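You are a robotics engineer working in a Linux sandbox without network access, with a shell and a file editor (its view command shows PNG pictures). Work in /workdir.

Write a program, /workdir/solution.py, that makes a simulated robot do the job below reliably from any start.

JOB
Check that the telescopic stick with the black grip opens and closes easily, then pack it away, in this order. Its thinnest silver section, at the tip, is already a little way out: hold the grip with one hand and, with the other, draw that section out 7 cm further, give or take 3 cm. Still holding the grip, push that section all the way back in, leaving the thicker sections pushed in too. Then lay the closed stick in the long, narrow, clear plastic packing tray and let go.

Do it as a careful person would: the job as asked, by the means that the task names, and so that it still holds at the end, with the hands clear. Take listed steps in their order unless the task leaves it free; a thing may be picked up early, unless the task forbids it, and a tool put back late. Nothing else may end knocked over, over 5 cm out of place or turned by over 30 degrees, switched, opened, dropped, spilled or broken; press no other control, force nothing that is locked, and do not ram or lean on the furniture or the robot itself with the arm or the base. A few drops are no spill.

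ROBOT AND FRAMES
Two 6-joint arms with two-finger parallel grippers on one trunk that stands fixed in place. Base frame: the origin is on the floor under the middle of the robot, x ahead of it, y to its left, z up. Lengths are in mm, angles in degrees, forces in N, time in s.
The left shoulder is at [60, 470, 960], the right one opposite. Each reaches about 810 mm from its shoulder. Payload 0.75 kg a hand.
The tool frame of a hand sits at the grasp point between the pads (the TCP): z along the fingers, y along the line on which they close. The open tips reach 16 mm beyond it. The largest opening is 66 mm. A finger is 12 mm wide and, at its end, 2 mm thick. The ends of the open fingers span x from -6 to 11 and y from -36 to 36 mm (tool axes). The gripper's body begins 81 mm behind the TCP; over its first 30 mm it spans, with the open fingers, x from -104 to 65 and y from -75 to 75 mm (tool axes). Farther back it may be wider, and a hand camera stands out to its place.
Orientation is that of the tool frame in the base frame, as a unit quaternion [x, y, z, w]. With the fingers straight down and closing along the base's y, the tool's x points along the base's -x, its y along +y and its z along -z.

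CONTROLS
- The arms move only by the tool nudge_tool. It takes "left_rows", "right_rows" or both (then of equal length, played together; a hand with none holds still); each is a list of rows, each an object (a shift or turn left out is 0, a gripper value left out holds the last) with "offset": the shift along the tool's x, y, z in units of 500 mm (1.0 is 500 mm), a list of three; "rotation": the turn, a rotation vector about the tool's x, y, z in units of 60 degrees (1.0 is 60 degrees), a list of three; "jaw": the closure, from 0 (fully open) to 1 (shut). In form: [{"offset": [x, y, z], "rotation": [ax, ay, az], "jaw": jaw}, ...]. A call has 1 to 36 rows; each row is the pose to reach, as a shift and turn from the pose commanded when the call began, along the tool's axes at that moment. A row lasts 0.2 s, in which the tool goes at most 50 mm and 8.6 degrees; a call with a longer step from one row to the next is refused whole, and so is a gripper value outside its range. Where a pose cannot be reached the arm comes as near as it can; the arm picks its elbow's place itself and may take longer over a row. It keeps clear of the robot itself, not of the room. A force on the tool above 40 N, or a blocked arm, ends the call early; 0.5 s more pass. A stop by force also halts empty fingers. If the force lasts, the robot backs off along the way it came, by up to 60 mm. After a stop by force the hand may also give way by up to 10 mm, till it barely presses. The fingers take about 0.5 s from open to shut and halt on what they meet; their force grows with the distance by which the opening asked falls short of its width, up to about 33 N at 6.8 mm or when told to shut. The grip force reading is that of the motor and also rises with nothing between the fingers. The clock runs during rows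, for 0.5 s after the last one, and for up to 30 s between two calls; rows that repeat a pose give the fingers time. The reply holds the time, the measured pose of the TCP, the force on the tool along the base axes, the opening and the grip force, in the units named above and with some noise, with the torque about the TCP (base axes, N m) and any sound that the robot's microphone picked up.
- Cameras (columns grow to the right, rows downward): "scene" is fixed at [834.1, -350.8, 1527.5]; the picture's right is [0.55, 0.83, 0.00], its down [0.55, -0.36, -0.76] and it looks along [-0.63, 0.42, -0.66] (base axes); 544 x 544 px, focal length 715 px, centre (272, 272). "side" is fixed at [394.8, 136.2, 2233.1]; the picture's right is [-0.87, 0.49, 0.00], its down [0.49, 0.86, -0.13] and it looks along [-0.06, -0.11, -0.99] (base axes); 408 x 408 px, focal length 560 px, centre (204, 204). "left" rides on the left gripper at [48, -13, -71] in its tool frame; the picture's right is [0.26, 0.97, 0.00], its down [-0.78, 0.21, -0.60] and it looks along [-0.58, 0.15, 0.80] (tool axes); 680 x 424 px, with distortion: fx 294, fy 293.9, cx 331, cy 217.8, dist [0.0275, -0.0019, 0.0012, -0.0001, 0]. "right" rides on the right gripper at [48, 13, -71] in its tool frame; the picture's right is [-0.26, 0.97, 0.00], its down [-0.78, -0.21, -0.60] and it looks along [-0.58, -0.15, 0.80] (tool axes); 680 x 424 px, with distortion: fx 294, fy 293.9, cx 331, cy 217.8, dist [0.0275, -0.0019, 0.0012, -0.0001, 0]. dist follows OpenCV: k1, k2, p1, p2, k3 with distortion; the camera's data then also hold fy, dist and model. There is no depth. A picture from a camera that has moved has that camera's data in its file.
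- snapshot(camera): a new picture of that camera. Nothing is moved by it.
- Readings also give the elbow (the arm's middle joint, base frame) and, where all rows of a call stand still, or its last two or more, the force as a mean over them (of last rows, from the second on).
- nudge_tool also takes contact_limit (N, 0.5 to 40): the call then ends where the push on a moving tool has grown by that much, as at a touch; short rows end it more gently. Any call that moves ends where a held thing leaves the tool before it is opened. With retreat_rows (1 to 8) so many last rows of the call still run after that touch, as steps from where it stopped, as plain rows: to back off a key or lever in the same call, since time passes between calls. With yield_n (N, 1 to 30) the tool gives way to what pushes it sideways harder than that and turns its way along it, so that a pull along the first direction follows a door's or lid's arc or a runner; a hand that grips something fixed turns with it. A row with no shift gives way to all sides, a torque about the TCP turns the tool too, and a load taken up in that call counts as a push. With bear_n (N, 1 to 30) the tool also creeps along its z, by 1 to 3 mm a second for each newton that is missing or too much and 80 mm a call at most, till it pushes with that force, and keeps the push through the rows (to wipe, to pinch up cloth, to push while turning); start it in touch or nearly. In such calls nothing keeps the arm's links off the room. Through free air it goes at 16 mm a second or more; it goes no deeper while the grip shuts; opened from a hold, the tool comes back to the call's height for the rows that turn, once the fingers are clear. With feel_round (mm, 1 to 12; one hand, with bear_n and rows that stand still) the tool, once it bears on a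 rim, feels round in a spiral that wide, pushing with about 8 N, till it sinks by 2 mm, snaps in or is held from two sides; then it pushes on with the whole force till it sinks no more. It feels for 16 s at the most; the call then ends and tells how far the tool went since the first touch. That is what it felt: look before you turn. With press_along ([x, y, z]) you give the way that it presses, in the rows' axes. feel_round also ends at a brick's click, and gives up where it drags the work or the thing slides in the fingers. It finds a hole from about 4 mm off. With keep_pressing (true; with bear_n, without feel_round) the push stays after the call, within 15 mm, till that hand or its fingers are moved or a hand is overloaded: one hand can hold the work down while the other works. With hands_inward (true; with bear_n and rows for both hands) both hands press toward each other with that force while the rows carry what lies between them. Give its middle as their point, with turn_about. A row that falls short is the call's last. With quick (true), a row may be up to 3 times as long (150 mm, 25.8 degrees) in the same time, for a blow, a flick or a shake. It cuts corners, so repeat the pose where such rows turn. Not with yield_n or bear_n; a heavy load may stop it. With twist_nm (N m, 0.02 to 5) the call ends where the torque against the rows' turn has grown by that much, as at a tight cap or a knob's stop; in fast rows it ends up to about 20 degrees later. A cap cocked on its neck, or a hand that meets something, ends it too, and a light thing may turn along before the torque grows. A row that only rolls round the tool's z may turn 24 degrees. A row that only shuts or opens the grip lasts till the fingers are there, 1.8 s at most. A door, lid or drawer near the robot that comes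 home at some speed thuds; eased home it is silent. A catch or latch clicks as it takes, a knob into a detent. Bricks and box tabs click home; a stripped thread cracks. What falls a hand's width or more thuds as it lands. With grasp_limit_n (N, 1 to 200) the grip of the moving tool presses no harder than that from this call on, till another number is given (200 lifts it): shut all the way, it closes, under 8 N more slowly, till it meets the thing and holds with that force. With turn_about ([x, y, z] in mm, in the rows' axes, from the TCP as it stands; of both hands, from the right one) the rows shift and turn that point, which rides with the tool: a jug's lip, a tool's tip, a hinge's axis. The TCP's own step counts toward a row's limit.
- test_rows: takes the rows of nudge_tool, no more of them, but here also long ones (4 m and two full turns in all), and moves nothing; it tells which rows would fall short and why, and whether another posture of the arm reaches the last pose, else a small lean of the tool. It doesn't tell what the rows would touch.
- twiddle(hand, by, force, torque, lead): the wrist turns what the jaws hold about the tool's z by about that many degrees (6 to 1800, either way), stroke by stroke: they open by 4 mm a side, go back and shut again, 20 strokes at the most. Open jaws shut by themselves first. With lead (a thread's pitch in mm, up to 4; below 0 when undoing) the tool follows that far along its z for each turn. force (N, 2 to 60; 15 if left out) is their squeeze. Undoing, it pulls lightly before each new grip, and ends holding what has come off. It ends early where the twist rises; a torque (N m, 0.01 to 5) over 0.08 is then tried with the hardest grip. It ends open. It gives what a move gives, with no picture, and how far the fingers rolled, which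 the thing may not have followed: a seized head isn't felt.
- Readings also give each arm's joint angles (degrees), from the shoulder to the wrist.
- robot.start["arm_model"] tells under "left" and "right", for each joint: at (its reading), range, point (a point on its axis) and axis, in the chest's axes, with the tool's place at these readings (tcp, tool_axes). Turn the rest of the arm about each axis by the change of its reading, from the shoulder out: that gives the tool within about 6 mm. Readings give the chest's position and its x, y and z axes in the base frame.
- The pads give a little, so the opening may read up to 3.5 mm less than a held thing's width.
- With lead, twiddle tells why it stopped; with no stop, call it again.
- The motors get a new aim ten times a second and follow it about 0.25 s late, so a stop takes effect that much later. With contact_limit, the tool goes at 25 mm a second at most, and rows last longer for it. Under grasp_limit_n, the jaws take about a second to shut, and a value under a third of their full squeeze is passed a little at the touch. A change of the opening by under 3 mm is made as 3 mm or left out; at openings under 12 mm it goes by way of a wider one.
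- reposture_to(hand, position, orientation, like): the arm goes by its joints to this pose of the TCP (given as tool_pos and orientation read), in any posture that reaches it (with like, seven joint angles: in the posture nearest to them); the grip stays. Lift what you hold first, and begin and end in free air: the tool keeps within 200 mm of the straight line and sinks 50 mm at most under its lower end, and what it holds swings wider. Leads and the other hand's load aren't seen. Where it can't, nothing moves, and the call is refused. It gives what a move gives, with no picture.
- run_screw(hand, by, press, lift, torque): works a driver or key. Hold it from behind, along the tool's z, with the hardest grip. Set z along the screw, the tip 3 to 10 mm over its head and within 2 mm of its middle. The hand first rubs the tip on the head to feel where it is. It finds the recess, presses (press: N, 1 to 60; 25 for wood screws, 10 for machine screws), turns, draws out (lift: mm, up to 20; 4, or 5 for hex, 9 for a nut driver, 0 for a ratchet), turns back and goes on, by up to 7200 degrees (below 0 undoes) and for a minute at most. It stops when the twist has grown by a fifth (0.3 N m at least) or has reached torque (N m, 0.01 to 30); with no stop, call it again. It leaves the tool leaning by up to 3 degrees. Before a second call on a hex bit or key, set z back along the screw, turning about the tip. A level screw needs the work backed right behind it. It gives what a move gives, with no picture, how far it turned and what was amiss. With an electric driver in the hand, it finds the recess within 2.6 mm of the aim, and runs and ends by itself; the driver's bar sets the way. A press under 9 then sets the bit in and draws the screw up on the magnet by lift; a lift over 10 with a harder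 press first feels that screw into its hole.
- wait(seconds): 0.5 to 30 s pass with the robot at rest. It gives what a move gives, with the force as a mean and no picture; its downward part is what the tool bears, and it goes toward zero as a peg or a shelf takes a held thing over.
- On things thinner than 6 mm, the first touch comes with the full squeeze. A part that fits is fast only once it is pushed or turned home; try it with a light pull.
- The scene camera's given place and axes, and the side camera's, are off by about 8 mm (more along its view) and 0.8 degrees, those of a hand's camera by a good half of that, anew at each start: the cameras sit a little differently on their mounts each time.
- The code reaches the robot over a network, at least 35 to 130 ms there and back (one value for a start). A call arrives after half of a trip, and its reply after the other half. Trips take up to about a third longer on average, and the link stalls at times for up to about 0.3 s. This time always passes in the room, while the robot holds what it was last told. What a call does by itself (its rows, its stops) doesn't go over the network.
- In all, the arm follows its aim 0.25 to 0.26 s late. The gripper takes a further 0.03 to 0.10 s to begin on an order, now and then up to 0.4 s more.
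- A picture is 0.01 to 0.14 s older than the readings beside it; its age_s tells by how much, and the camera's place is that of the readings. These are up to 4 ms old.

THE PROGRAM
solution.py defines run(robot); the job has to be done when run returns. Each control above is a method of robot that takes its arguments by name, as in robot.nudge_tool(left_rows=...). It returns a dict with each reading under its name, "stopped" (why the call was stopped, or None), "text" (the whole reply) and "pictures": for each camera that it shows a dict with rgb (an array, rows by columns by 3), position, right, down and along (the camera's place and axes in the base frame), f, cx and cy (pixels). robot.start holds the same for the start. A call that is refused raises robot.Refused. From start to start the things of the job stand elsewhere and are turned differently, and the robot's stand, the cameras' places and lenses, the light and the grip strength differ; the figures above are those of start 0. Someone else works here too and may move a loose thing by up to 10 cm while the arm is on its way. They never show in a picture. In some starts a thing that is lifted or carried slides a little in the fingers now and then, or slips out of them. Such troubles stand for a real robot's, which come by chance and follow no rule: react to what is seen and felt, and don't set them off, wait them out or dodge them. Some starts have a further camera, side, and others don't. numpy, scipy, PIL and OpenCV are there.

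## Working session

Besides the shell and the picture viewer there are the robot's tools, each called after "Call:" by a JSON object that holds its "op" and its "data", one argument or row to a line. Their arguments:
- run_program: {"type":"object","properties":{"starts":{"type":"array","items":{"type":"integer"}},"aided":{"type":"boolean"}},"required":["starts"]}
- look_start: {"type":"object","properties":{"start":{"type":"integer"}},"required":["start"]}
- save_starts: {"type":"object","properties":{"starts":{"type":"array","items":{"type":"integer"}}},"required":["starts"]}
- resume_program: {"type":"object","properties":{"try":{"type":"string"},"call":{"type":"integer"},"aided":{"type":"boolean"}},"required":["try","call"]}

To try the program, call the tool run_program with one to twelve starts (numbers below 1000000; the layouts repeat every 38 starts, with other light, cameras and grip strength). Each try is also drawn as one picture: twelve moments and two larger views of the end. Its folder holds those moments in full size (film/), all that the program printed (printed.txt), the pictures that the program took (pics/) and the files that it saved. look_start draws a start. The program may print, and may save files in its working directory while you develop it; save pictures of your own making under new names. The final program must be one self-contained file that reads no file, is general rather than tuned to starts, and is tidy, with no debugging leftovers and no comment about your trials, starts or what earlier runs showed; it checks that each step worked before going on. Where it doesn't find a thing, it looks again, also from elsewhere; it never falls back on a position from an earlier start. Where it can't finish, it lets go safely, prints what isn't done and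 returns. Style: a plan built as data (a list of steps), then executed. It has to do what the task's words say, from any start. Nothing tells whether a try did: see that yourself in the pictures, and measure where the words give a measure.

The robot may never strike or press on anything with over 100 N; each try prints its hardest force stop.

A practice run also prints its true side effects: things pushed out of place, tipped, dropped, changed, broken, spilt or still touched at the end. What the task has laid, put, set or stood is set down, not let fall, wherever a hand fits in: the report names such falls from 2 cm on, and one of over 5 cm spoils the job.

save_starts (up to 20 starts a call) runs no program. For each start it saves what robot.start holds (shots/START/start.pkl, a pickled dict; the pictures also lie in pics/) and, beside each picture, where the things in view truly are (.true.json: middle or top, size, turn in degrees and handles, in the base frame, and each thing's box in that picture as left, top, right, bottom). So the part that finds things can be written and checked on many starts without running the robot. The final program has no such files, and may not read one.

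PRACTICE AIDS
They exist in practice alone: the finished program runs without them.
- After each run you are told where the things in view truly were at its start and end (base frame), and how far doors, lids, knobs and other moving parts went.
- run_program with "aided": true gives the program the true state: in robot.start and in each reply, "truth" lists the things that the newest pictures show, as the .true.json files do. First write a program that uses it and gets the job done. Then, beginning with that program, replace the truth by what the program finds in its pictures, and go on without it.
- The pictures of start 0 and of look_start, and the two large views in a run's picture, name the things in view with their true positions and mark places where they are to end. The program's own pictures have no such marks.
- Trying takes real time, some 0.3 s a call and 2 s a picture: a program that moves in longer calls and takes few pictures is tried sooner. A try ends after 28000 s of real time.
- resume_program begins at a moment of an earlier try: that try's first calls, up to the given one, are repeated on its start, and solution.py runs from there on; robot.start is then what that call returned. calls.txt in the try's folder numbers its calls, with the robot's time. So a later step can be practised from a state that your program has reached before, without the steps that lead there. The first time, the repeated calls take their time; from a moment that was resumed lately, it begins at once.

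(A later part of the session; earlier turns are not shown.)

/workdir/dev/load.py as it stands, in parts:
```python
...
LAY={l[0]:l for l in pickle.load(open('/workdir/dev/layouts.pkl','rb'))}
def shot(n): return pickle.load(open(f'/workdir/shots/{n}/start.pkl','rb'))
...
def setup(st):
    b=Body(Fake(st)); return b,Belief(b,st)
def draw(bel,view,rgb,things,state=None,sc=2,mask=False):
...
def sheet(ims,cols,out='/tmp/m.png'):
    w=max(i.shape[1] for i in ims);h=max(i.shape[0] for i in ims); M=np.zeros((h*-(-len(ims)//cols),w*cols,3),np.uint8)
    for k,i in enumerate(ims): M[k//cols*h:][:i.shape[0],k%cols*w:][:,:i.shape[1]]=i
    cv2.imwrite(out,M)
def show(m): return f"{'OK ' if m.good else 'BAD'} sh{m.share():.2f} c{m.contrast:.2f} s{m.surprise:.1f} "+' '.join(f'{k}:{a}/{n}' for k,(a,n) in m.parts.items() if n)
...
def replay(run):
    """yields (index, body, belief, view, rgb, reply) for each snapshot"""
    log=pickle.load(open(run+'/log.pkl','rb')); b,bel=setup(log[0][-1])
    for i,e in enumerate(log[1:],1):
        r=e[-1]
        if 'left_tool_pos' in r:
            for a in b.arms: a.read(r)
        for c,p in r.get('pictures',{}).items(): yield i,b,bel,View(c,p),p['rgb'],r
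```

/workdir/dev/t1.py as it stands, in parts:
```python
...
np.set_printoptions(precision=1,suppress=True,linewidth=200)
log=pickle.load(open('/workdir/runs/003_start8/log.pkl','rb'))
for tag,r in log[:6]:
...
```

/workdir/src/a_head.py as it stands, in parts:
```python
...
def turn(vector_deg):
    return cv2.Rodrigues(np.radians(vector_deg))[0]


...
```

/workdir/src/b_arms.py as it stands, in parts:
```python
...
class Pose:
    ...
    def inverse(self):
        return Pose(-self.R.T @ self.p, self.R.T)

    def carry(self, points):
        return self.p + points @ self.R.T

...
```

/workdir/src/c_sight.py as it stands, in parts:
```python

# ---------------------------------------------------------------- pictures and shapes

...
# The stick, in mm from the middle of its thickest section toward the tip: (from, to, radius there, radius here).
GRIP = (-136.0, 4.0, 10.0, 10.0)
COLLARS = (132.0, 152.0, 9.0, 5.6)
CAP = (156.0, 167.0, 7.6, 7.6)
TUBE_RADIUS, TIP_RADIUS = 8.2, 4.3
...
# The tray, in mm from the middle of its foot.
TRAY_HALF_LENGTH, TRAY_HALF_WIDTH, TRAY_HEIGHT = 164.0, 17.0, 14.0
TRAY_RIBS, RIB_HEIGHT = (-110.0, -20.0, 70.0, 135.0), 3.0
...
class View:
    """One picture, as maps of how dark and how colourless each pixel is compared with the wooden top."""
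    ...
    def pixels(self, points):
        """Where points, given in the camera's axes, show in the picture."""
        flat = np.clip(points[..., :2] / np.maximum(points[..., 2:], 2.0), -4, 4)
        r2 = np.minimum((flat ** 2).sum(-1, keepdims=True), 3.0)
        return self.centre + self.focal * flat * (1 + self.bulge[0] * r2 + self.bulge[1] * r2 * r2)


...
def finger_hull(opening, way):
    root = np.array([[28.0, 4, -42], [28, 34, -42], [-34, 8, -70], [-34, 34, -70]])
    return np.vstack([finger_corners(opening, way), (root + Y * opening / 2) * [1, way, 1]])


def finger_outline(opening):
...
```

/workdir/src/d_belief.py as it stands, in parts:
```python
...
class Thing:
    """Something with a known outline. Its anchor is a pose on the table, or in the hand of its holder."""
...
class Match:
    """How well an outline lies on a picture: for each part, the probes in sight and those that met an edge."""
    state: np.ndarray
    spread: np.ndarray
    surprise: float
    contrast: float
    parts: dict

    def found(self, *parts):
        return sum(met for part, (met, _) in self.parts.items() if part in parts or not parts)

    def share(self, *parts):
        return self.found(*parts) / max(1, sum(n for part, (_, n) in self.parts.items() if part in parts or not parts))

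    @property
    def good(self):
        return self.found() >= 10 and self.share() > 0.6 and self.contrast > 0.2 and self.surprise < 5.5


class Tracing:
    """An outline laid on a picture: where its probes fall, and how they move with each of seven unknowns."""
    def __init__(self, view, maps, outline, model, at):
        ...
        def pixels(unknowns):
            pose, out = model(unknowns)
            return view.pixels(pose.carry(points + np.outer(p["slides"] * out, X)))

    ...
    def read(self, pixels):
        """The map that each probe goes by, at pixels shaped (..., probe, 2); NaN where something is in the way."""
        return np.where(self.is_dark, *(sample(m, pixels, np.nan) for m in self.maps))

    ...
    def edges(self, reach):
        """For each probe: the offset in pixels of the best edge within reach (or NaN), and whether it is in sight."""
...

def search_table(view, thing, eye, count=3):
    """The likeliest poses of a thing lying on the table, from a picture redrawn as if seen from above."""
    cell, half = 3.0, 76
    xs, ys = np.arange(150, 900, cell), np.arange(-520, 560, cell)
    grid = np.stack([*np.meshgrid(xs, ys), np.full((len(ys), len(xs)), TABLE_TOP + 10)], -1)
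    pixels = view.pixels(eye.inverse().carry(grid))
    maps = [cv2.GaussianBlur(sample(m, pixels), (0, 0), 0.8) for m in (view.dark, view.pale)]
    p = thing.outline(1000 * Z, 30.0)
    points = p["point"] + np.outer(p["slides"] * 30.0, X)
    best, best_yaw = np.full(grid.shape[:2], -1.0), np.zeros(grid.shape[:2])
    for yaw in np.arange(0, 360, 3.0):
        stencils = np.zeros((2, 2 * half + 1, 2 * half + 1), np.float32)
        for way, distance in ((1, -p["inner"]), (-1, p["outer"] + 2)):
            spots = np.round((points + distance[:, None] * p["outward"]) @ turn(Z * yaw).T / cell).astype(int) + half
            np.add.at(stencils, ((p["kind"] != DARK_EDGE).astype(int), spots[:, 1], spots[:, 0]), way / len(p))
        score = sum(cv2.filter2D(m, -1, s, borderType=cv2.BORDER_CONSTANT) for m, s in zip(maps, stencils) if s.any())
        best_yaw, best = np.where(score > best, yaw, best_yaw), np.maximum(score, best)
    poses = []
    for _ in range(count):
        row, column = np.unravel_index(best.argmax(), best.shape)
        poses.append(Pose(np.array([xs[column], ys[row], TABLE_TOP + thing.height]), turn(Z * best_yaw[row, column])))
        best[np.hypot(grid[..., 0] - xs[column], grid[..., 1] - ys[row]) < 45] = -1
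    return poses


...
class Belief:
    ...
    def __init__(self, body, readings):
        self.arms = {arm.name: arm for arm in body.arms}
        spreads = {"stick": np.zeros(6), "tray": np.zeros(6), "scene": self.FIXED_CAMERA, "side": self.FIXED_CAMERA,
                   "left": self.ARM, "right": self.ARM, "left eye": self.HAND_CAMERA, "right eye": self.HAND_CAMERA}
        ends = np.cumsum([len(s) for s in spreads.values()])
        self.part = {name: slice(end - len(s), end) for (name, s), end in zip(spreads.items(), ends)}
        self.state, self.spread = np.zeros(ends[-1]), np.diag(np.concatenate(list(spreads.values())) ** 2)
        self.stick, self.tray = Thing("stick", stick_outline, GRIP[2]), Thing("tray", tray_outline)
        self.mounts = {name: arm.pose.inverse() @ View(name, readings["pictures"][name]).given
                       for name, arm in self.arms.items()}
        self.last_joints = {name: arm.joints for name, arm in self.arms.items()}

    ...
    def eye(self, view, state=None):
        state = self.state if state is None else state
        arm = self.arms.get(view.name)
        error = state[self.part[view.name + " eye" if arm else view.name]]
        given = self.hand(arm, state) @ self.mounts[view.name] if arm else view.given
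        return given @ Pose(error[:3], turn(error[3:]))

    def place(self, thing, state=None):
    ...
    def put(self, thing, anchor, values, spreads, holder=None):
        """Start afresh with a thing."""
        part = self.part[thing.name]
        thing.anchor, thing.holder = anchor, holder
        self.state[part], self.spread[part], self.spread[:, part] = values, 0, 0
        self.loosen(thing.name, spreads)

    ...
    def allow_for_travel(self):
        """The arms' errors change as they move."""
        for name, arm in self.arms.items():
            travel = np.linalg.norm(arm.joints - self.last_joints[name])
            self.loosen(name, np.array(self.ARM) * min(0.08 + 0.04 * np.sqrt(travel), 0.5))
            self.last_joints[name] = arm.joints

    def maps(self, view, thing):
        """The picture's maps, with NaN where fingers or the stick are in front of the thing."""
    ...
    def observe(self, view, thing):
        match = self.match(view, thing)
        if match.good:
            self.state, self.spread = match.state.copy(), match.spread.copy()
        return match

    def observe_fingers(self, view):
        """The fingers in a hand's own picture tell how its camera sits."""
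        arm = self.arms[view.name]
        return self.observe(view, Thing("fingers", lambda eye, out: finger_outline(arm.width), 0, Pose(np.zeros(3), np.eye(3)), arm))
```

```bash
cd /workdir && cat >> src/d_belief.py <<'E'

    def search(self, view, thing):
        """Look for a thing anywhere on the table. The belief changes only if it is found."""
        before = self.state.copy(), self.spread.copy(), thing.anchor, thing.holder
        out = self.out() if thing is self.stick else 0.0
        tried = []
        for pose in search_table(view, thing, self.eye(view), out):
            for half_turn in (0, 180):
                self.put(thing, Pose(pose.p, pose.R @ turn(Z * half_turn)), [0, 0, 0, 0, 0, out],
                         [8, 5, 0.3, 3, 0.1, 15 * (thing is self.stick)])
                tried.append((self.match(view, thing), thing.anchor))
        match, anchor = max(tried, key=lambda t: t[0].good * t[0].merit)
        found = match.good and match.found() >= 24
        self.state, self.spread, thing.anchor, thing.holder = (match.state, match.spread, anchor, None) if found else before
        return found
E
python3 - <<'E'
s=open('/workdir/src/d_belief.py').read()
s=s.replace("def search_table(view, thing, eye, count=3):","def search_table(view, thing, eye, out, count=3):").replace("1000 * Z, 30.0","1000 * Z, out").replace('p["slides"] * 30.0','p["slides"] * out')
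s=s.replace('''    @property
    def good(self):''','''    @property
    def merit(self):
        return self.found() * (self.contrast - 0.01 * self.surprise ** 2)

    @property
    def good(self):''')
s=s.replace('''        self.mounts = {''','''        self.state[self.part["stick"]][5] = 30.0
        self.mounts = {''')
open('/workdir/src/d_belief.py','w').write(s)
E
cat > /tmp/t.py <<'E'
exec(open('/workdir/dev/load.py').read())
ims=[]
for run in ('runs/007_start24','runs/007_start2'):
    for i,b,bel,v,rgb,r in replay(run):
        bel.allow_for_travel()
        if v.name in bel.arms:
            m=bel.observe_fingers(v); 
            if not m.good: print('fingers',show(m))
        for th in (bel.stick,bel.tray):
            if th.anchor is None: print('search',bel.search(v,th))
            m=bel.observe(v,th); print(i,v.name,th.name,show(m),round(bel.out(),1),bel.state[bel.part[v.name]])
        if i in (24,29,31,35) and run[-2:]=='24': ims.append(draw(bel,v,rgb,[bel.stick,bel.tray],sc=2.5,mask=True)[:,350:1300])
sheet(ims,2)
E
python3 /tmp/t.py
```

```text
search True
5 scene stick OK  sh0.98 c0.51 s0.1 butt:4/4 cap:11/11 collars:15/16 grip:28/28 35.0 [-1.5  0.2  5.1  0.1 -0.1  0.1]
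search True
5 scene tray OK  sh1.00 c0.45 s0.5 ends:12/12 ribs:24/24 rim:40/40 34.4 [-3.2  1.3  5.9  0.1  0.  -0.1]
6 side stick OK  sh0.95 c0.44 s2.3 butt:5/5 cap:10/10 collars:13/16 grip:28/28 34.6 [ -0.4  10.  -14.7  -0.8   0.2   0.3]
6 side tray OK  sh1.00 c0.44 s1.6 ends:12/12 ribs:24/24 rim:40/40 34.2 [-1.7 10.9 -8.7 -0.7  0.3  0.1]
7 left stick OK  sh1.00 c0.53 s1.1 cap:11/11 collars:9/9 34.6 [ 0.2  0.1 -0.5 -0.7 -0.8  1.6  0.2 -1.1  0.2]
7 left tray BAD sh0.88 c0.21 s1.7 ribs:5/6 rim:2/2 34.6 [ 0.2  0.1 -0.5 -0.7 -0.8  1.6  0.2 -1.1  0.2]
fingers BAD sh0.53 c0.47 s2.9 back -1:7/7 back 1:0/7 end -1:0/4 end 1:4/4 front -1:7/7 front 1:0/5
8 right stick OK  sh1.00 c0.51 s1.9 cap:10/10 collars:16/16 grip:28/28 grip end:5/5 34.5 [-0.9 -0.2 -0.2  0.7 -1.7 -3.2  0.3 -1.5 -0.7]
8 right tray OK  sh0.96 c0.29 s2.5 ends:6/6 ribs:18/18 rim:26/28 34.3 [-0.9  0.8 -0.6  1.3 -0.8 -2.8  1.8 -0.9 -0.5]
24 left stick OK  sh0.88 c0.49 s3.2 cap:6/9 collars:16/16 grip:11/13 grip end:5/5 35.0 [-1.7 -0.1 -0.5  2.7 -1.  -0.8 -0.2  0.7  0. ]
24 left tray OK  sh0.72 c0.32 s4.8 ends:6/6 ribs:0/10 rim:20/20 35.0 [-2.1  0.7 -2.   3.7  2.7 -0.8  4.2 -1.8  1.4]
27 right stick OK  sh1.00 c0.56 s0.9 butt:1/1 cap:10/10 collars:16/16 grip:27/27 34.9 [-1.6 -0.4  0.4  1.   0.1 -3.2  0.5 -3.4 -0.7]
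27 right tray OK  sh0.91 c0.30 s1.8 ends:11/11 ribs:14/18 rim:27/28 34.5 [-1.4 -0.1  0.3  0.8 -0.4 -3.3  0.  -2.9 -0.6]
29 right stick OK  sh1.00 c0.56 s0.5 cap:10/10 collars:16/16 grip:27/27 34.6 [-1.4 -0.2  0.4  0.8 -0.3 -3.4 -0.  -3.  -0.5]
29 right tray OK  sh0.84 c0.25 s1.1 ends:6/6 ribs:12/18 rim:24/26 34.5 [-1.5 -0.1  0.4  1.1 -0.5 -3.6  0.  -3.2 -0.5]
31 right stick OK  sh1.00 c0.54 s0.6 cap:10/10 collars:16/16 grip:17/17 34.6 [-1.4 -0.2  0.5  0.9 -0.2 -3.4  0.2 -3.  -0.5]
31 right tray BAD sh0.62 c0.17 s1.1 ribs:9/15 rim:12/19 34.6 [-1.4 -0.2  0.5  0.9 -0.2 -3.4  0.2 -3.  -0.5]
33 right stick OK  sh1.00 c0.48 s0.9 cap:10/10 collars:16/16 34.7 [-1.5 -0.3  0.5  0.8 -0.1 -3.5  0.2 -3.2 -0.4]
33 right tray BAD sh1.00 c0.10 s0.6 rim:3/3 34.7 [-1.5 -0.3  0.5  0.8 -0.1 -3.5  0.2 -3.2 -0.4]
35 right stick OK  sh1.00 c0.52 s1.4 grip:27/27 grip end:5/5 34.7 [-1.4 -0.5  0.6  1.4 -1.  -3.1  1.  -3.1  0. ]
35 right tray OK  sh0.99 c0.31 s4.0 ends:11/12 ribs:24/24 rim:40/40 34.6 [-1.2 -0.4  1.3  1.8 -1.  -3.1  3.7 -3.1  0.5]
search True
5 scene stick OK  sh0.94 c0.52 s0.2 butt:4/4 cap:11/11 collars:16/16 grip:28/28 grip end:0/4 34.8 [-0.7  0.4 -5.5  0.2 -0.1  0.2]
search True
5 scene tray OK  sh1.00 c0.51 s0.6 ends:12/12 ribs:24/24 rim:40/40 33.8 [-4.4 -1.1 -5.8  0.1  0.1 -0.5]
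6 side stick OK  sh1.00 c0.55 s1.1 butt:4/4 cap:11/11 collars:16/16 grip:28/28 34.2 [-3.6  3.2 -3.4 -0.4 -0.3  0. ]
6 side tray OK  sh1.00 c0.50 s0.6 ends:12/12 ribs:24/24 rim:40/40 34.3 [-2.6  3.8 -3.1 -0.3 -0.4 -0. ]
7 left stick OK  sh0.85 c0.53 s0.8 cap:9/11 collars:8/9 34.7 [-0.1 -0.2 -0.2 -1.1  0.1  0.8  0.2 -0.3  0.3]
7 left tray BAD sh1.00 c0.11 s0.2 rim:1/1 34.7 [-0.1 -0.2 -0.2 -1.1  0.1  0.8  0.2 -0.3  0.3]
fingers BAD sh0.56 c0.50 s2.0 back -1:7/7 back 1:0/5 end -1:0/4 end 1:4/4 front -1:7/7 front 1:0/5
8 right stick OK  sh0.98 c0.47 s1.4 cap:10/10 collars:16/16 grip:26/27 34.7 [-0.1 -0.3 -0.9 -0.9 -0.8 -3.7  0.6 -0.4  0.1]
8 right tray BAD sh0.59 c0.24 s0.7 ends:1/3 ribs:9/12 rim:7/14 34.7 [-0.1 -0.3 -0.9 -0.9 -0.8 -3.7  0.6 -0.4  0.1]
24 left stick OK  sh0.88 c0.50 s2.9 cap:6/9 collars:16/16 grip:11/13 grip end:5/5 35.6 [-1.8 -0.2 -0.2  1.4 -0.2 -1.1 -0.4  1.6 -0.1]
24 left tray BAD sh0.62 c0.43 s2.8 ends:4/5 rim:1/3 35.6 [-1.8 -0.2 -0.2  1.4 -0.2 -1.1 -0.4  1.6 -0.1]
27 right stick OK  sh0.96 c0.51 s1.0 cap:10/10 collars:16/16 grip:26/26 grip end:0/2 35.6 [-0.6 -0.4 -0.4 -0.1 -0.4 -3.9 -0.  -2.  -0.1]
27 right tray BAD sh0.67 c0.22 s0.8 ends:2/2 ribs:0/1 rim:6/9 35.6 [-0.6 -0.4 -0.4 -0.1 -0.4 -3.9 -0.  -2.  -0.1]
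29 right stick OK  sh1.00 c0.52 s0.8 cap:10/10 collars:16/16 grip:26/26 35.8 [-0.6 -0.2 -0.3  0.1 -0.5 -3.9 -0.  -2.1 -0.3]
29 right tray BAD sh0.75 c0.34 s1.2 rim:3/4 35.8 [-0.6 -0.2 -0.3  0.1 -0.5 -3.9 -0.  -2.1 -0.3]
31 right stick OK  sh1.00 c0.47 s0.7 cap:10/10 collars:16/16 grip:15/15 35.9 [-0.5 -0.2 -0.2 -0.  -0.5 -4.   0.  -1.8 -0.1]
31 right tray BAD sh0.00 c0.00 s0.0  35.9 [-0.5 -0.2 -0.2 -0.  -0.5 -4.   0.  -1.8 -0.1]
33 right stick OK  sh1.00 c0.45 s0.8 cap:10/10 collars:16/16 36.0 [-0.6 -0.3 -0.2  0.  -0.3 -4.1 -0.1 -1.9 -0.1]
33 right tray BAD sh0.00 c0.00 s0.0  36.0 [-0.6 -0.3 -0.2  0.  -0.3 -4.1 -0.1 -1.9 -0.1]
35 right stick OK  sh1.00 c0.52 s1.9 grip:27/27 grip end:5/5 35.9 [-0.6 -0.5  0.2  1.2 -1.9 -3.3  1.1 -2.2  0.6]
35 right tray OK  sh0.97 c0.36 s2.9 ends:11/12 ribs:24/24 rim:39/40 35.8 [-0.3 -0.3 -0.2  1.3 -2.2 -3.7  1.9 -2.9 -0.2]
```

View /tmp/m.png

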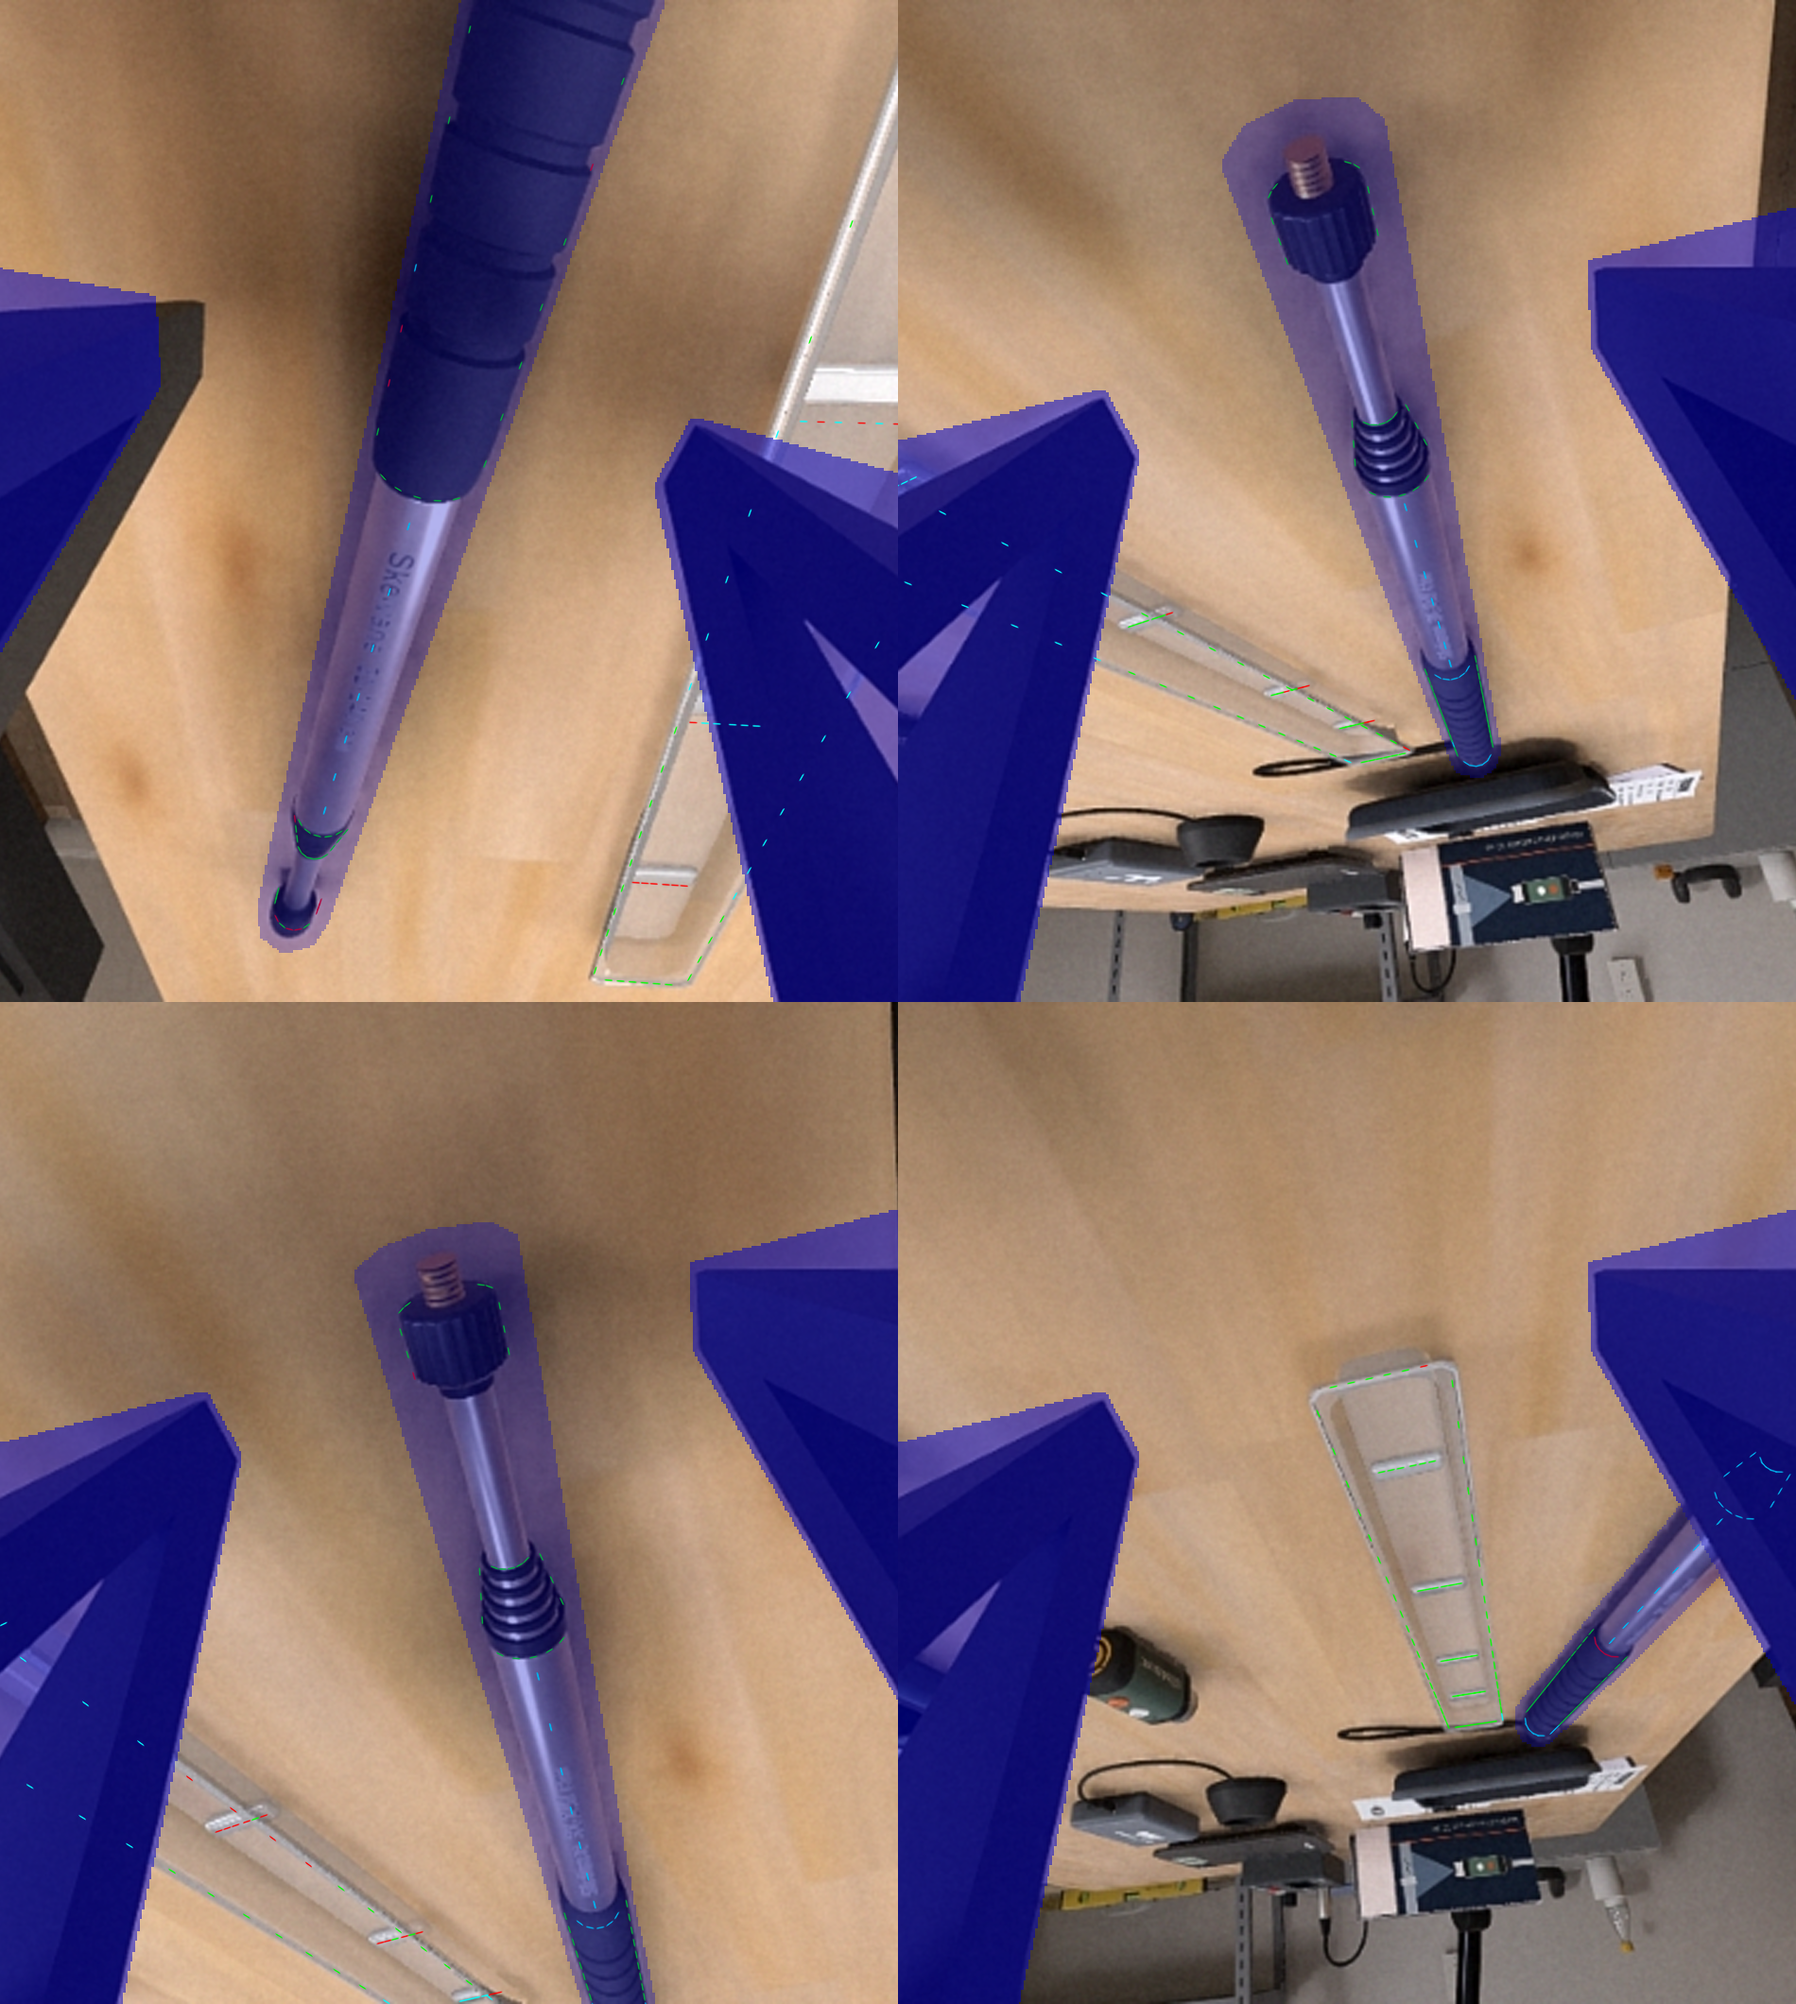

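```bash
cd /workdir && python3 - <<'E'
s=open('/workdir/src/d_belief.py').read()
i=s.index('    def observe_fingers'); j=s.index('    def search(self')
s=s[:i]+'''    def observe_fingers(self, view):
        """The open fingers, seen against the wood in their hand's own picture, tell how its camera sits."""
        arm = self.arms[view.name]
        if view.name not in self.calibrated and arm.width > 45:
            match = self.match(view, Thing("fingers", lambda eye, out: finger_outline(arm.width), 0, Pose(0 * Z, np.eye(3)), arm))
            if match.good and match.found() >= 30 and min(met for met, _ in match.parts.values()) >= 2:
                self.state, self.spread = match.state, match.spread
                self.calibrated.add(view.name)

'''+s[j:]
s=s.replace("        self.last_joints = {","        self.calibrated = set()\n        self.last_joints = {")
open('/workdir/src/d_belief.py','w').write(s)
s=open('/workdir/src/c_sight.py').read()
s=s.replace("[[28.0, 4, -42], [28, 34, -42], [-34, 8, -70], [-34, 34, -70]]","[[24.0, 3, -42], [22, 34, -42], [-34, 8, -70], [-34, 34, -70]]")
open('/workdir/src/c_sight.py','w').write(s)
E
cat > dev/calib.py <<'E'
exec(open('/workdir/dev/load.py').read())
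from scipy.optimize import least_squares
from scipy.sparse import lil_matrix
def getg(): return np.array([GRIP[0],GRIP[1],GRIP[2],*COLLARS,CAP[1],CAP[2],TRAY_HALF_LENGTH,TRAY_HALF_WIDTH,TRAY_HEIGHT,*TRAY_RIBS,RIB_HEIGHT])
def setg(g):
    global GRIP,COLLARS,CAP,TRAY_HALF_LENGTH,TRAY_HALF_WIDTH,TRAY_HEIGHT,TRAY_RIBS,RIB_HEIGHT
    GRIP=(g[0],g[1],g[2],g[2]); COLLARS=tuple(g[3:7]); CAP=(CAP[0],g[7],g[8],g[8]); TRAY_HALF_LENGTH,TRAY_HALF_WIDTH,TRAY_HEIGHT=g[9:12]; TRAY_RIBS=tuple(g[12:16]); RIB_HEIGHT=g[16]
def src():
    for run in sorted(glob.glob('runs/007*')+glob.glob('runs/008*')+['runs/006_start21','runs/006_start28']):
        n=int(run.split('start')[1]); log=pickle.load(open(run+'/log.pkl','rb'))
        for i,b,bel,v,rgb,r in replay(run):
            if v.name in bel.arms and bel.arms[v.name].width>45: yield n,bel,v
    for n in list(LAY)[::2]:
        st=shot(n); b,bel=setup(st); yield n,bel,View('scene',st['pictures']['scene'])
g00=getg()
for it in range(2):
  data=[]
  for n,bel,v in src():
    _,S,T,yaw,_=LAY[n]
    if bel.stick.anchor is None:
        bel.put(bel.stick,Pose(np.array(S),turn(Z*-101)),[0,0,0,0,0,35],[.4,.4,.1,.1,.05,.1]); bel.put(bel.tray,Pose(np.array([T[0],T[1],930.]),turn(Z*yaw)),0,[.4,.4,.1,.3,.05,0])
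    bel.allow_for_travel()
    if v.name in bel.arms: bel.observe_fingers(v)
    ms=[(th,bel.observe(v,th)) for th in (bel.stick,bel.tray)]; obs=[]
    for th,m in ms:
        if not m.good or m.share()<.8: continue
        rel=bel.eye(v).inverse()@bel.place(th); t=Tracing(v,bel.maps(v,th),th.outline,lambda u:(rel,35.),np.zeros(1)); off,vis=t.edges(3)
        obs.append((th,rel.inverse().p,t.pixels[0]+off[:,None]*t.normal,t.normal,th.anchor))
    if obs: data.append((v,bel.eye(v),obs))
  N=len(data)
  def one(d,e):
    v,eye,obs=d; E=(eye@Pose(e[:3],turn(e[3:6]))).inverse(); out=[]
    for th,ey,o,nn,anc in obs:
        p=th.outline(ey,35.); P=p['point']+np.outer(p['slides']*35.,X)
        if th.name=='tray': anc=anc@Pose(np.array([e[6],e[7],0]),turn(Z*e[8]))
        out.append(np.nan_to_num(((v.pixels((E@anc).carry(P))-o)*nn).sum(1)))
    return np.r_[np.concatenate(out),.4*e/[8,8,8,1.5,1.5,1.5,.4,.4,.3]]
  def res(x):
    setg(x[:17]); return np.r_[np.concatenate([one(d,e) for d,e in zip(data,x[17:].reshape(-1,9))]),(x[:17]-g00)*.2]
  x0=np.r_[getg(),np.zeros(9*N)]; lens=[len(one(d,np.zeros(9))) for d in data]; sp=lil_matrix((sum(lens)+17,len(x0))); sp[:,:17]=1; o=0
  for k,l in enumerate(lens): sp[o:o+l,17+9*k:26+9*k]=1; o+=l
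  r=least_squares(res,x0,jac_sparsity=sp,loss='soft_l1',f_scale=.4,x_scale='jac',max_nfev=25); setg(r.x[:17]); print(N,getg().round(2).tolist(),np.std(r.fun))
E
time python3 dev/calib.py
```

```text
60 [-134.65, 11.28, 10.21, 132.24, 151.98, 8.88, 5.21, 167.08, 6.98, 163.7, 17.1, 15.44, -109.81, -20.0, 69.88, 134.79, 3.49] 0.27765541042925523
60 [-134.39, 13.06, 10.21, 132.37, 152.19, 8.85, 5.17, 167.47, 6.99, 163.72, 17.16, 15.16, -109.75, -20.0, 69.85, 134.76, 3.17] 0.2934787998862861
real	0m50.877s
user	0m51.315s
sys	0m0.488s
```

```bash
cd /workdir && python3 - <<'E'
s=open('/workdir/src/c_sight.py').read()
s=s.replace("GRIP = (-136.0, 4.0, 10.0, 10.0)","GRIP = (-134.5, 14.0, 10.1, 10.1)").replace("(132.0, 152.0, 9.0, 5.6)","(132.4, 152.2, 8.85, 5.2)").replace("(156.0, 167.0, 7.6, 7.6)","(157.0, 167.5, 7.0, 7.0)")
s=s.replace("164.0, 17.0, 14.0","163.7, 17.15, 15.0")
open('/workdir/src/c_sight.py','w').write(s)
E
time python3 dev/calib.py; cat > /tmp/t.py <<'E'
exec(open('/workdir/dev/load.py').read())
ims=[]
for run,want in (('runs/007_start24',(24,31)),('runs/003_start8',(2,6,19))):
    log=pickle.load(open(run+'/log.pkl','rb'))
    first=True
    for i,b,bel,v,rgb,r in replay(run):
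        if first:
            first=False
            for th in (bel.stick,bel.tray): bel.search(View('scene',log[0][-1]['pictures']['scene']),th)
        bel.allow_for_travel()
        if v.name in bel.arms: bel.observe_fingers(v)
        for th in (bel.stick,bel.tray):
            m=bel.observe(v,th); print(i,v.name,th.name,show(m),round(bel.out(),1),bel.state[bel.part[v.name]])
        if v.name in bel.arms and (i in want or '003' in run): ims.append(draw(bel,v,rgb,[bel.stick,bel.tray],sc=2,mask=False)[:,250:1150])
sheet(ims[:4],2)
E
python3 /tmp/t.py
```

```text
60 [-134.11, 13.47, 10.21, 132.6, 152.43, 8.85, 5.18, 167.78, 7.01, 163.71, 17.19, 14.7, -109.73, -19.98, 69.85, 134.75, 2.72] 0.2953397395213804
60 [-134.13, 13.38, 10.2, 132.59, 152.46, 8.84, 5.19, 167.86, 7.01, 163.74, 17.21, 14.63, -109.75, -19.97, 69.87, 134.75, 2.62] 0.29866688813694386
5 scene stick OK  sh0.98 c0.51 s0.3 butt:4/4 cap:11/11 collars:15/16 grip:28/28 grip end:5/5 34.8 [-3.2 -1.3  5.  -0.2  0.2 -0.3]
5 scene tray OK  sh1.00 c0.46 s0.1 ends:12/12 ribs:24/24 rim:40/40 34.8 [-3.3 -1.3  5.1 -0.2  0.2 -0.3]
6 side stick OK  sh0.95 c0.44 s2.0 butt:5/5 cap:10/10 collars:13/16 grip:28/28 grip end:5/5 34.9 [  0.7   9.6 -10.5  -0.8   0.2   0.2]
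6 side tray OK  sh1.00 c0.45 s0.8 ends:12/12 ribs:24/24 rim:40/40 34.7 [-0.2 10.1 -7.4 -0.7  0.3  0.1]
7 left stick OK  sh1.00 c0.56 s1.4 cap:11/11 collars:9/9 34.8 [ 0.   0.5 -0.4 -0.9 -1.4  0.3  0.7 -1.2 -0.1]
7 left tray BAD sh0.70 c0.16 s1.4 ribs:4/6 rim:3/4 34.8 [ 0.   0.5 -0.4 -0.9 -1.4  0.3  0.7 -1.2 -0.1]
8 right stick OK  sh1.00 c0.49 s1.2 cap:10/10 collars:16/16 grip:27/27 grip end:5/5 34.8 [-0.3 -0.1 -0.6  0.1 -1.4 -2.6  0.5 -0.5 -0.3]
8 right tray OK  sh0.98 c0.33 s1.3 ends:6/6 ribs:18/18 rim:28/29 34.9 [-0.7  0.7 -0.7  1.2 -0.8 -2.6  1.7 -0.6 -0. ]
24 left stick OK  sh0.98 c0.55 s1.5 cap:11/11 collars:16/16 grip:10/11 grip end:5/5 34.8 [ 0.   0.5 -0.5  0.3 -1.8 -0.   1.7 -1.4 -0.2]
24 left tray OK  sh0.82 c0.37 s3.0 ends:6/6 ribs:9/13 rim:17/20 34.7 [-0.5  0.8 -1.   1.2  0.6 -0.1  4.5 -3.3  1.8]
27 right stick OK  sh1.00 c0.54 s0.5 butt:1/1 cap:10/10 collars:16/16 grip:26/26 grip end:5/5 34.6 [-1.3  0.2  0.1  1.3 -0.6 -3.5  1.  -2.4 -0.4]
27 right tray OK  sh0.93 c0.32 s0.7 ends:11/11 ribs:15/18 rim:28/29 34.8 [-1.4  0.1  0.1  1.3 -0.3 -3.4  1.2 -2.5 -0.3]
29 right stick OK  sh0.98 c0.53 s0.4 cap:10/10 collars:16/16 grip:26/27 grip end:5/5 34.8 [-1.4  0.2  0.1  1.4 -0.4 -3.6  1.1 -2.7 -0.3]
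29 right tray OK  sh0.90 c0.28 s0.7 ends:6/6 ribs:14/18 rim:25/26 34.8 [-1.3  0.2  0.1  1.5 -0.5 -3.6  1.  -3.  -0.2]
31 right stick OK  sh1.00 c0.51 s0.3 cap:10/10 collars:16/16 grip:18/18 grip end:5/5 34.7 [-1.3  0.1  0.1  1.3 -0.4 -3.4  1.1 -2.8 -0.3]
31 right tray OK  sh0.85 c0.20 s1.3 ribs:12/16 rim:17/18 34.9 [-1.2  0.1  0.   1.  -0.2 -3.2  1.3 -3.1 -0.4]
33 right stick OK  sh1.00 c0.46 s0.5 cap:10/10 collars:16/16 34.9 [-1.2  0.   0.1  1.  -0.2 -3.3  1.3 -3.2 -0.4]
33 right tray BAD sh1.00 c0.12 s0.6 ribs:1/1 rim:3/3 34.9 [-1.2  0.   0.1  1.  -0.2 -3.3  1.3 -3.2 -0.4]
35 right stick OK  sh1.00 c0.54 s0.7 grip:25/25 grip end:5/5 34.8 [-1.1 -0.1  0.2  1.3 -0.6 -3.1  1.7 -3.2 -0.3]
35 right tray OK  sh1.00 c0.34 s0.3 ends:12/12 ribs:24/24 rim:38/38 34.8 [-1.  -0.1  0.2  1.2 -0.6 -3.2  1.9 -3.2 -0.3]
2 left stick OK  sh0.96 c0.50 s2.4 cap:11/11 collars:16/16 grip:17/19 grip end:5/5 35.4 [-0.4  0.3  0.   0.5 -0.5  7.6 -0.1 -0.6 -0.2]
2 left tray OK  sh1.00 c0.41 s1.8 ends:12/12 ribs:24/24 rim:37/37 35.5 [-0.1 -0.4  0.4 -0.2 -1.4  7.7 -1.9  0.1 -1.1]
3 right stick OK  sh1.00 c0.43 s1.0 butt:3/3 cap:10/10 collars:16/16 grip:27/27 grip end:5/5 35.4 [ 0.1  0.1  0.1 -1.5  1.5 -0.4  0.3  0.4  0.6]
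3 right tray OK  sh0.97 c0.35 s0.8 ends:12/12 ribs:17/19 rim:32/32 35.2 [-0.1  0.3  0.1 -1.1  1.3 -0.6  0.6  0.6  0.8]
4 scene stick OK  sh0.98 c0.50 s0.3 butt:4/4 cap:11/11 collars:15/16 grip:28/28 grip end:5/5 35.2 [-1.1 -0.8  3.5 -0.1  0.   0.4]
4 scene tray OK  sh1.00 c0.47 s0.3 ends:12/12 ribs:24/24 rim:40/40 35.2 [-1.1 -1.4  3.4 -0.2  0.   0.4]
6 left stick OK  sh0.96 c0.50 s0.8 cap:11/11 collars:16/16 grip:15/17 grip end:5/5 35.2 [ 0.1 -0.2  0.4 -0.1 -1.5  7.7 -1.9 -0.1 -1.5]
6 left tray OK  sh0.97 c0.36 s1.4 ends:12/12 ribs:17/17 rim:31/33 35.3 [ 0.  -0.4  0.6 -0.2 -1.6  7.7 -2.1  0.1 -1. ]
7 right stick OK  sh1.00 c0.48 s0.5 cap:10/10 collars:16/16 grip:27/27 grip end:5/5 35.2 [-0.1  0.3 -0.  -1.   1.4 -0.5  0.8  0.9  0.8]
7 right tray OK  sh0.86 c0.25 s0.3 ends:6/6 ribs:12/16 rim:20/22 35.2 [-0.1  0.3 -0.  -1.   1.4 -0.5  0.8  0.9  0.8]
8 scene stick OK  sh0.98 c0.47 s0.3 butt:5/5 cap:10/10 collars:15/16 grip:19/19 grip end:5/5 35.2 [-1.8 -1.4  3.4 -0.2  0.1  0.4]
8 scene tray OK  sh1.00 c0.48 s0.2 ends:12/12 ribs:24/24 rim:40/40 35.2 [-1.9 -1.8  3.4 -0.2  0.1  0.4]
10 left stick OK  sh0.93 c0.49 s1.2 collars:9/9 grip:13/15 grip end:5/5 35.2 [ 0.2 -0.2  0.4 -0.2 -1.6  7.9 -2.2 -0.2 -1.7]
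10 left tray OK  sh0.85 c0.28 s1.7 ends:4/6 ribs:7/9 rim:11/11 35.2 [ 0.  -0.4  0.5 -0.3 -1.4  8.  -2.1 -0.1 -1.3]
11 scene stick OK  sh0.98 c0.48 s0.2 butt:4/4 cap:10/10 collars:15/16 grip:15/15 grip end:5/5 35.2 [-2.  -2.1  3.5 -0.2  0.1  0.4]
11 scene tray OK  sh1.00 c0.48 s0.2 ends:12/12 ribs:24/24 rim:40/40 35.3 [-2.  -2.4  3.5 -0.2  0.1  0.4]
15 left stick BAD sh0.44 c0.37 s0.7 grip:2/7 grip end:2/2 35.3 [ 0.  -0.3  0.5 -0.3 -1.4  8.  -2.  -0.1 -1.3]
15 left tray BAD sh0.82 c0.36 s0.3 ends:6/6 ribs:0/1 rim:3/4 35.3 [ 0.  -0.3  0.5 -0.3 -1.4  8.  -2.  -0.1 -1.3]
16 right stick BAD sh0.19 c0.17 s4.8 cap:2/7 collars:6/16 grip:0/14 grip end:0/5 35.3 [-0.1  0.3 -0.  -0.9  1.5 -0.6  0.9  0.9  0.8]
16 right tray OK  sh0.86 c0.25 s0.4 ends:6/6 ribs:11/15 rim:20/22 35.3 [-0.1  0.3 -0.  -0.8  1.5 -0.6  0.8  0.8  0.8]
17 scene stick BAD sh0.18 c0.13 s0.2 butt:0/3 cap:0/8 collars:1/15 grip:2/14 grip end:5/5 35.3 [-2.  -2.4  3.5 -0.2  0.1  0.4]
17 scene tray OK  sh1.00 c0.47 s0.2 ends:12/12 ribs:24/24 rim:40/40 35.3 [-2.1 -2.7  3.5 -0.2  0.1  0.4]
19 left stick BAD sh0.25 c0.48 s0.5 grip:2/8 35.3 [ 0.  -0.3  0.5 -0.3 -1.4  8.  -2.  -0.1 -1.3]
19 left tray OK  sh0.95 c0.40 s0.5 ends:6/6 ribs:7/7 rim:8/9 35.3 [-0.  -0.4  0.5 -0.2 -1.3  7.8 -2.2  0.1 -1.5]
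20 right stick BAD sh0.12 c0.06 s2.0 cap:0/10 collars:0/16 grip:6/18 grip end:0/5 35.3 [-0.1  0.3 -0.  -0.8  1.5 -0.6  0.8  0.8  0.8]
20 right tray OK  sh0.84 c0.25 s0.4 ends:6/6 ribs:10/15 rim:20/22 35.3 [-0.1  0.3 -0.  -0.8  1.6 -0.7  0.8  0.8  0.8]
21 scene stick BAD sh0.12 c0.06 s0.1 butt:0/5 cap:0/8 collars:3/16 grip:0/15 grip end:3/5 35.3 [-2.2 -2.6  3.4 -0.2  0.1  0.4]
21 scene tray OK  sh1.00 c0.47 s0.1 ends:12/12 ribs:24/24 rim:40/40 35.3 [-2.3 -3.   3.4 -0.3  0.1  0.4]
real	0m58.104s
user	0m58.585s
sys	0m0.460s
```

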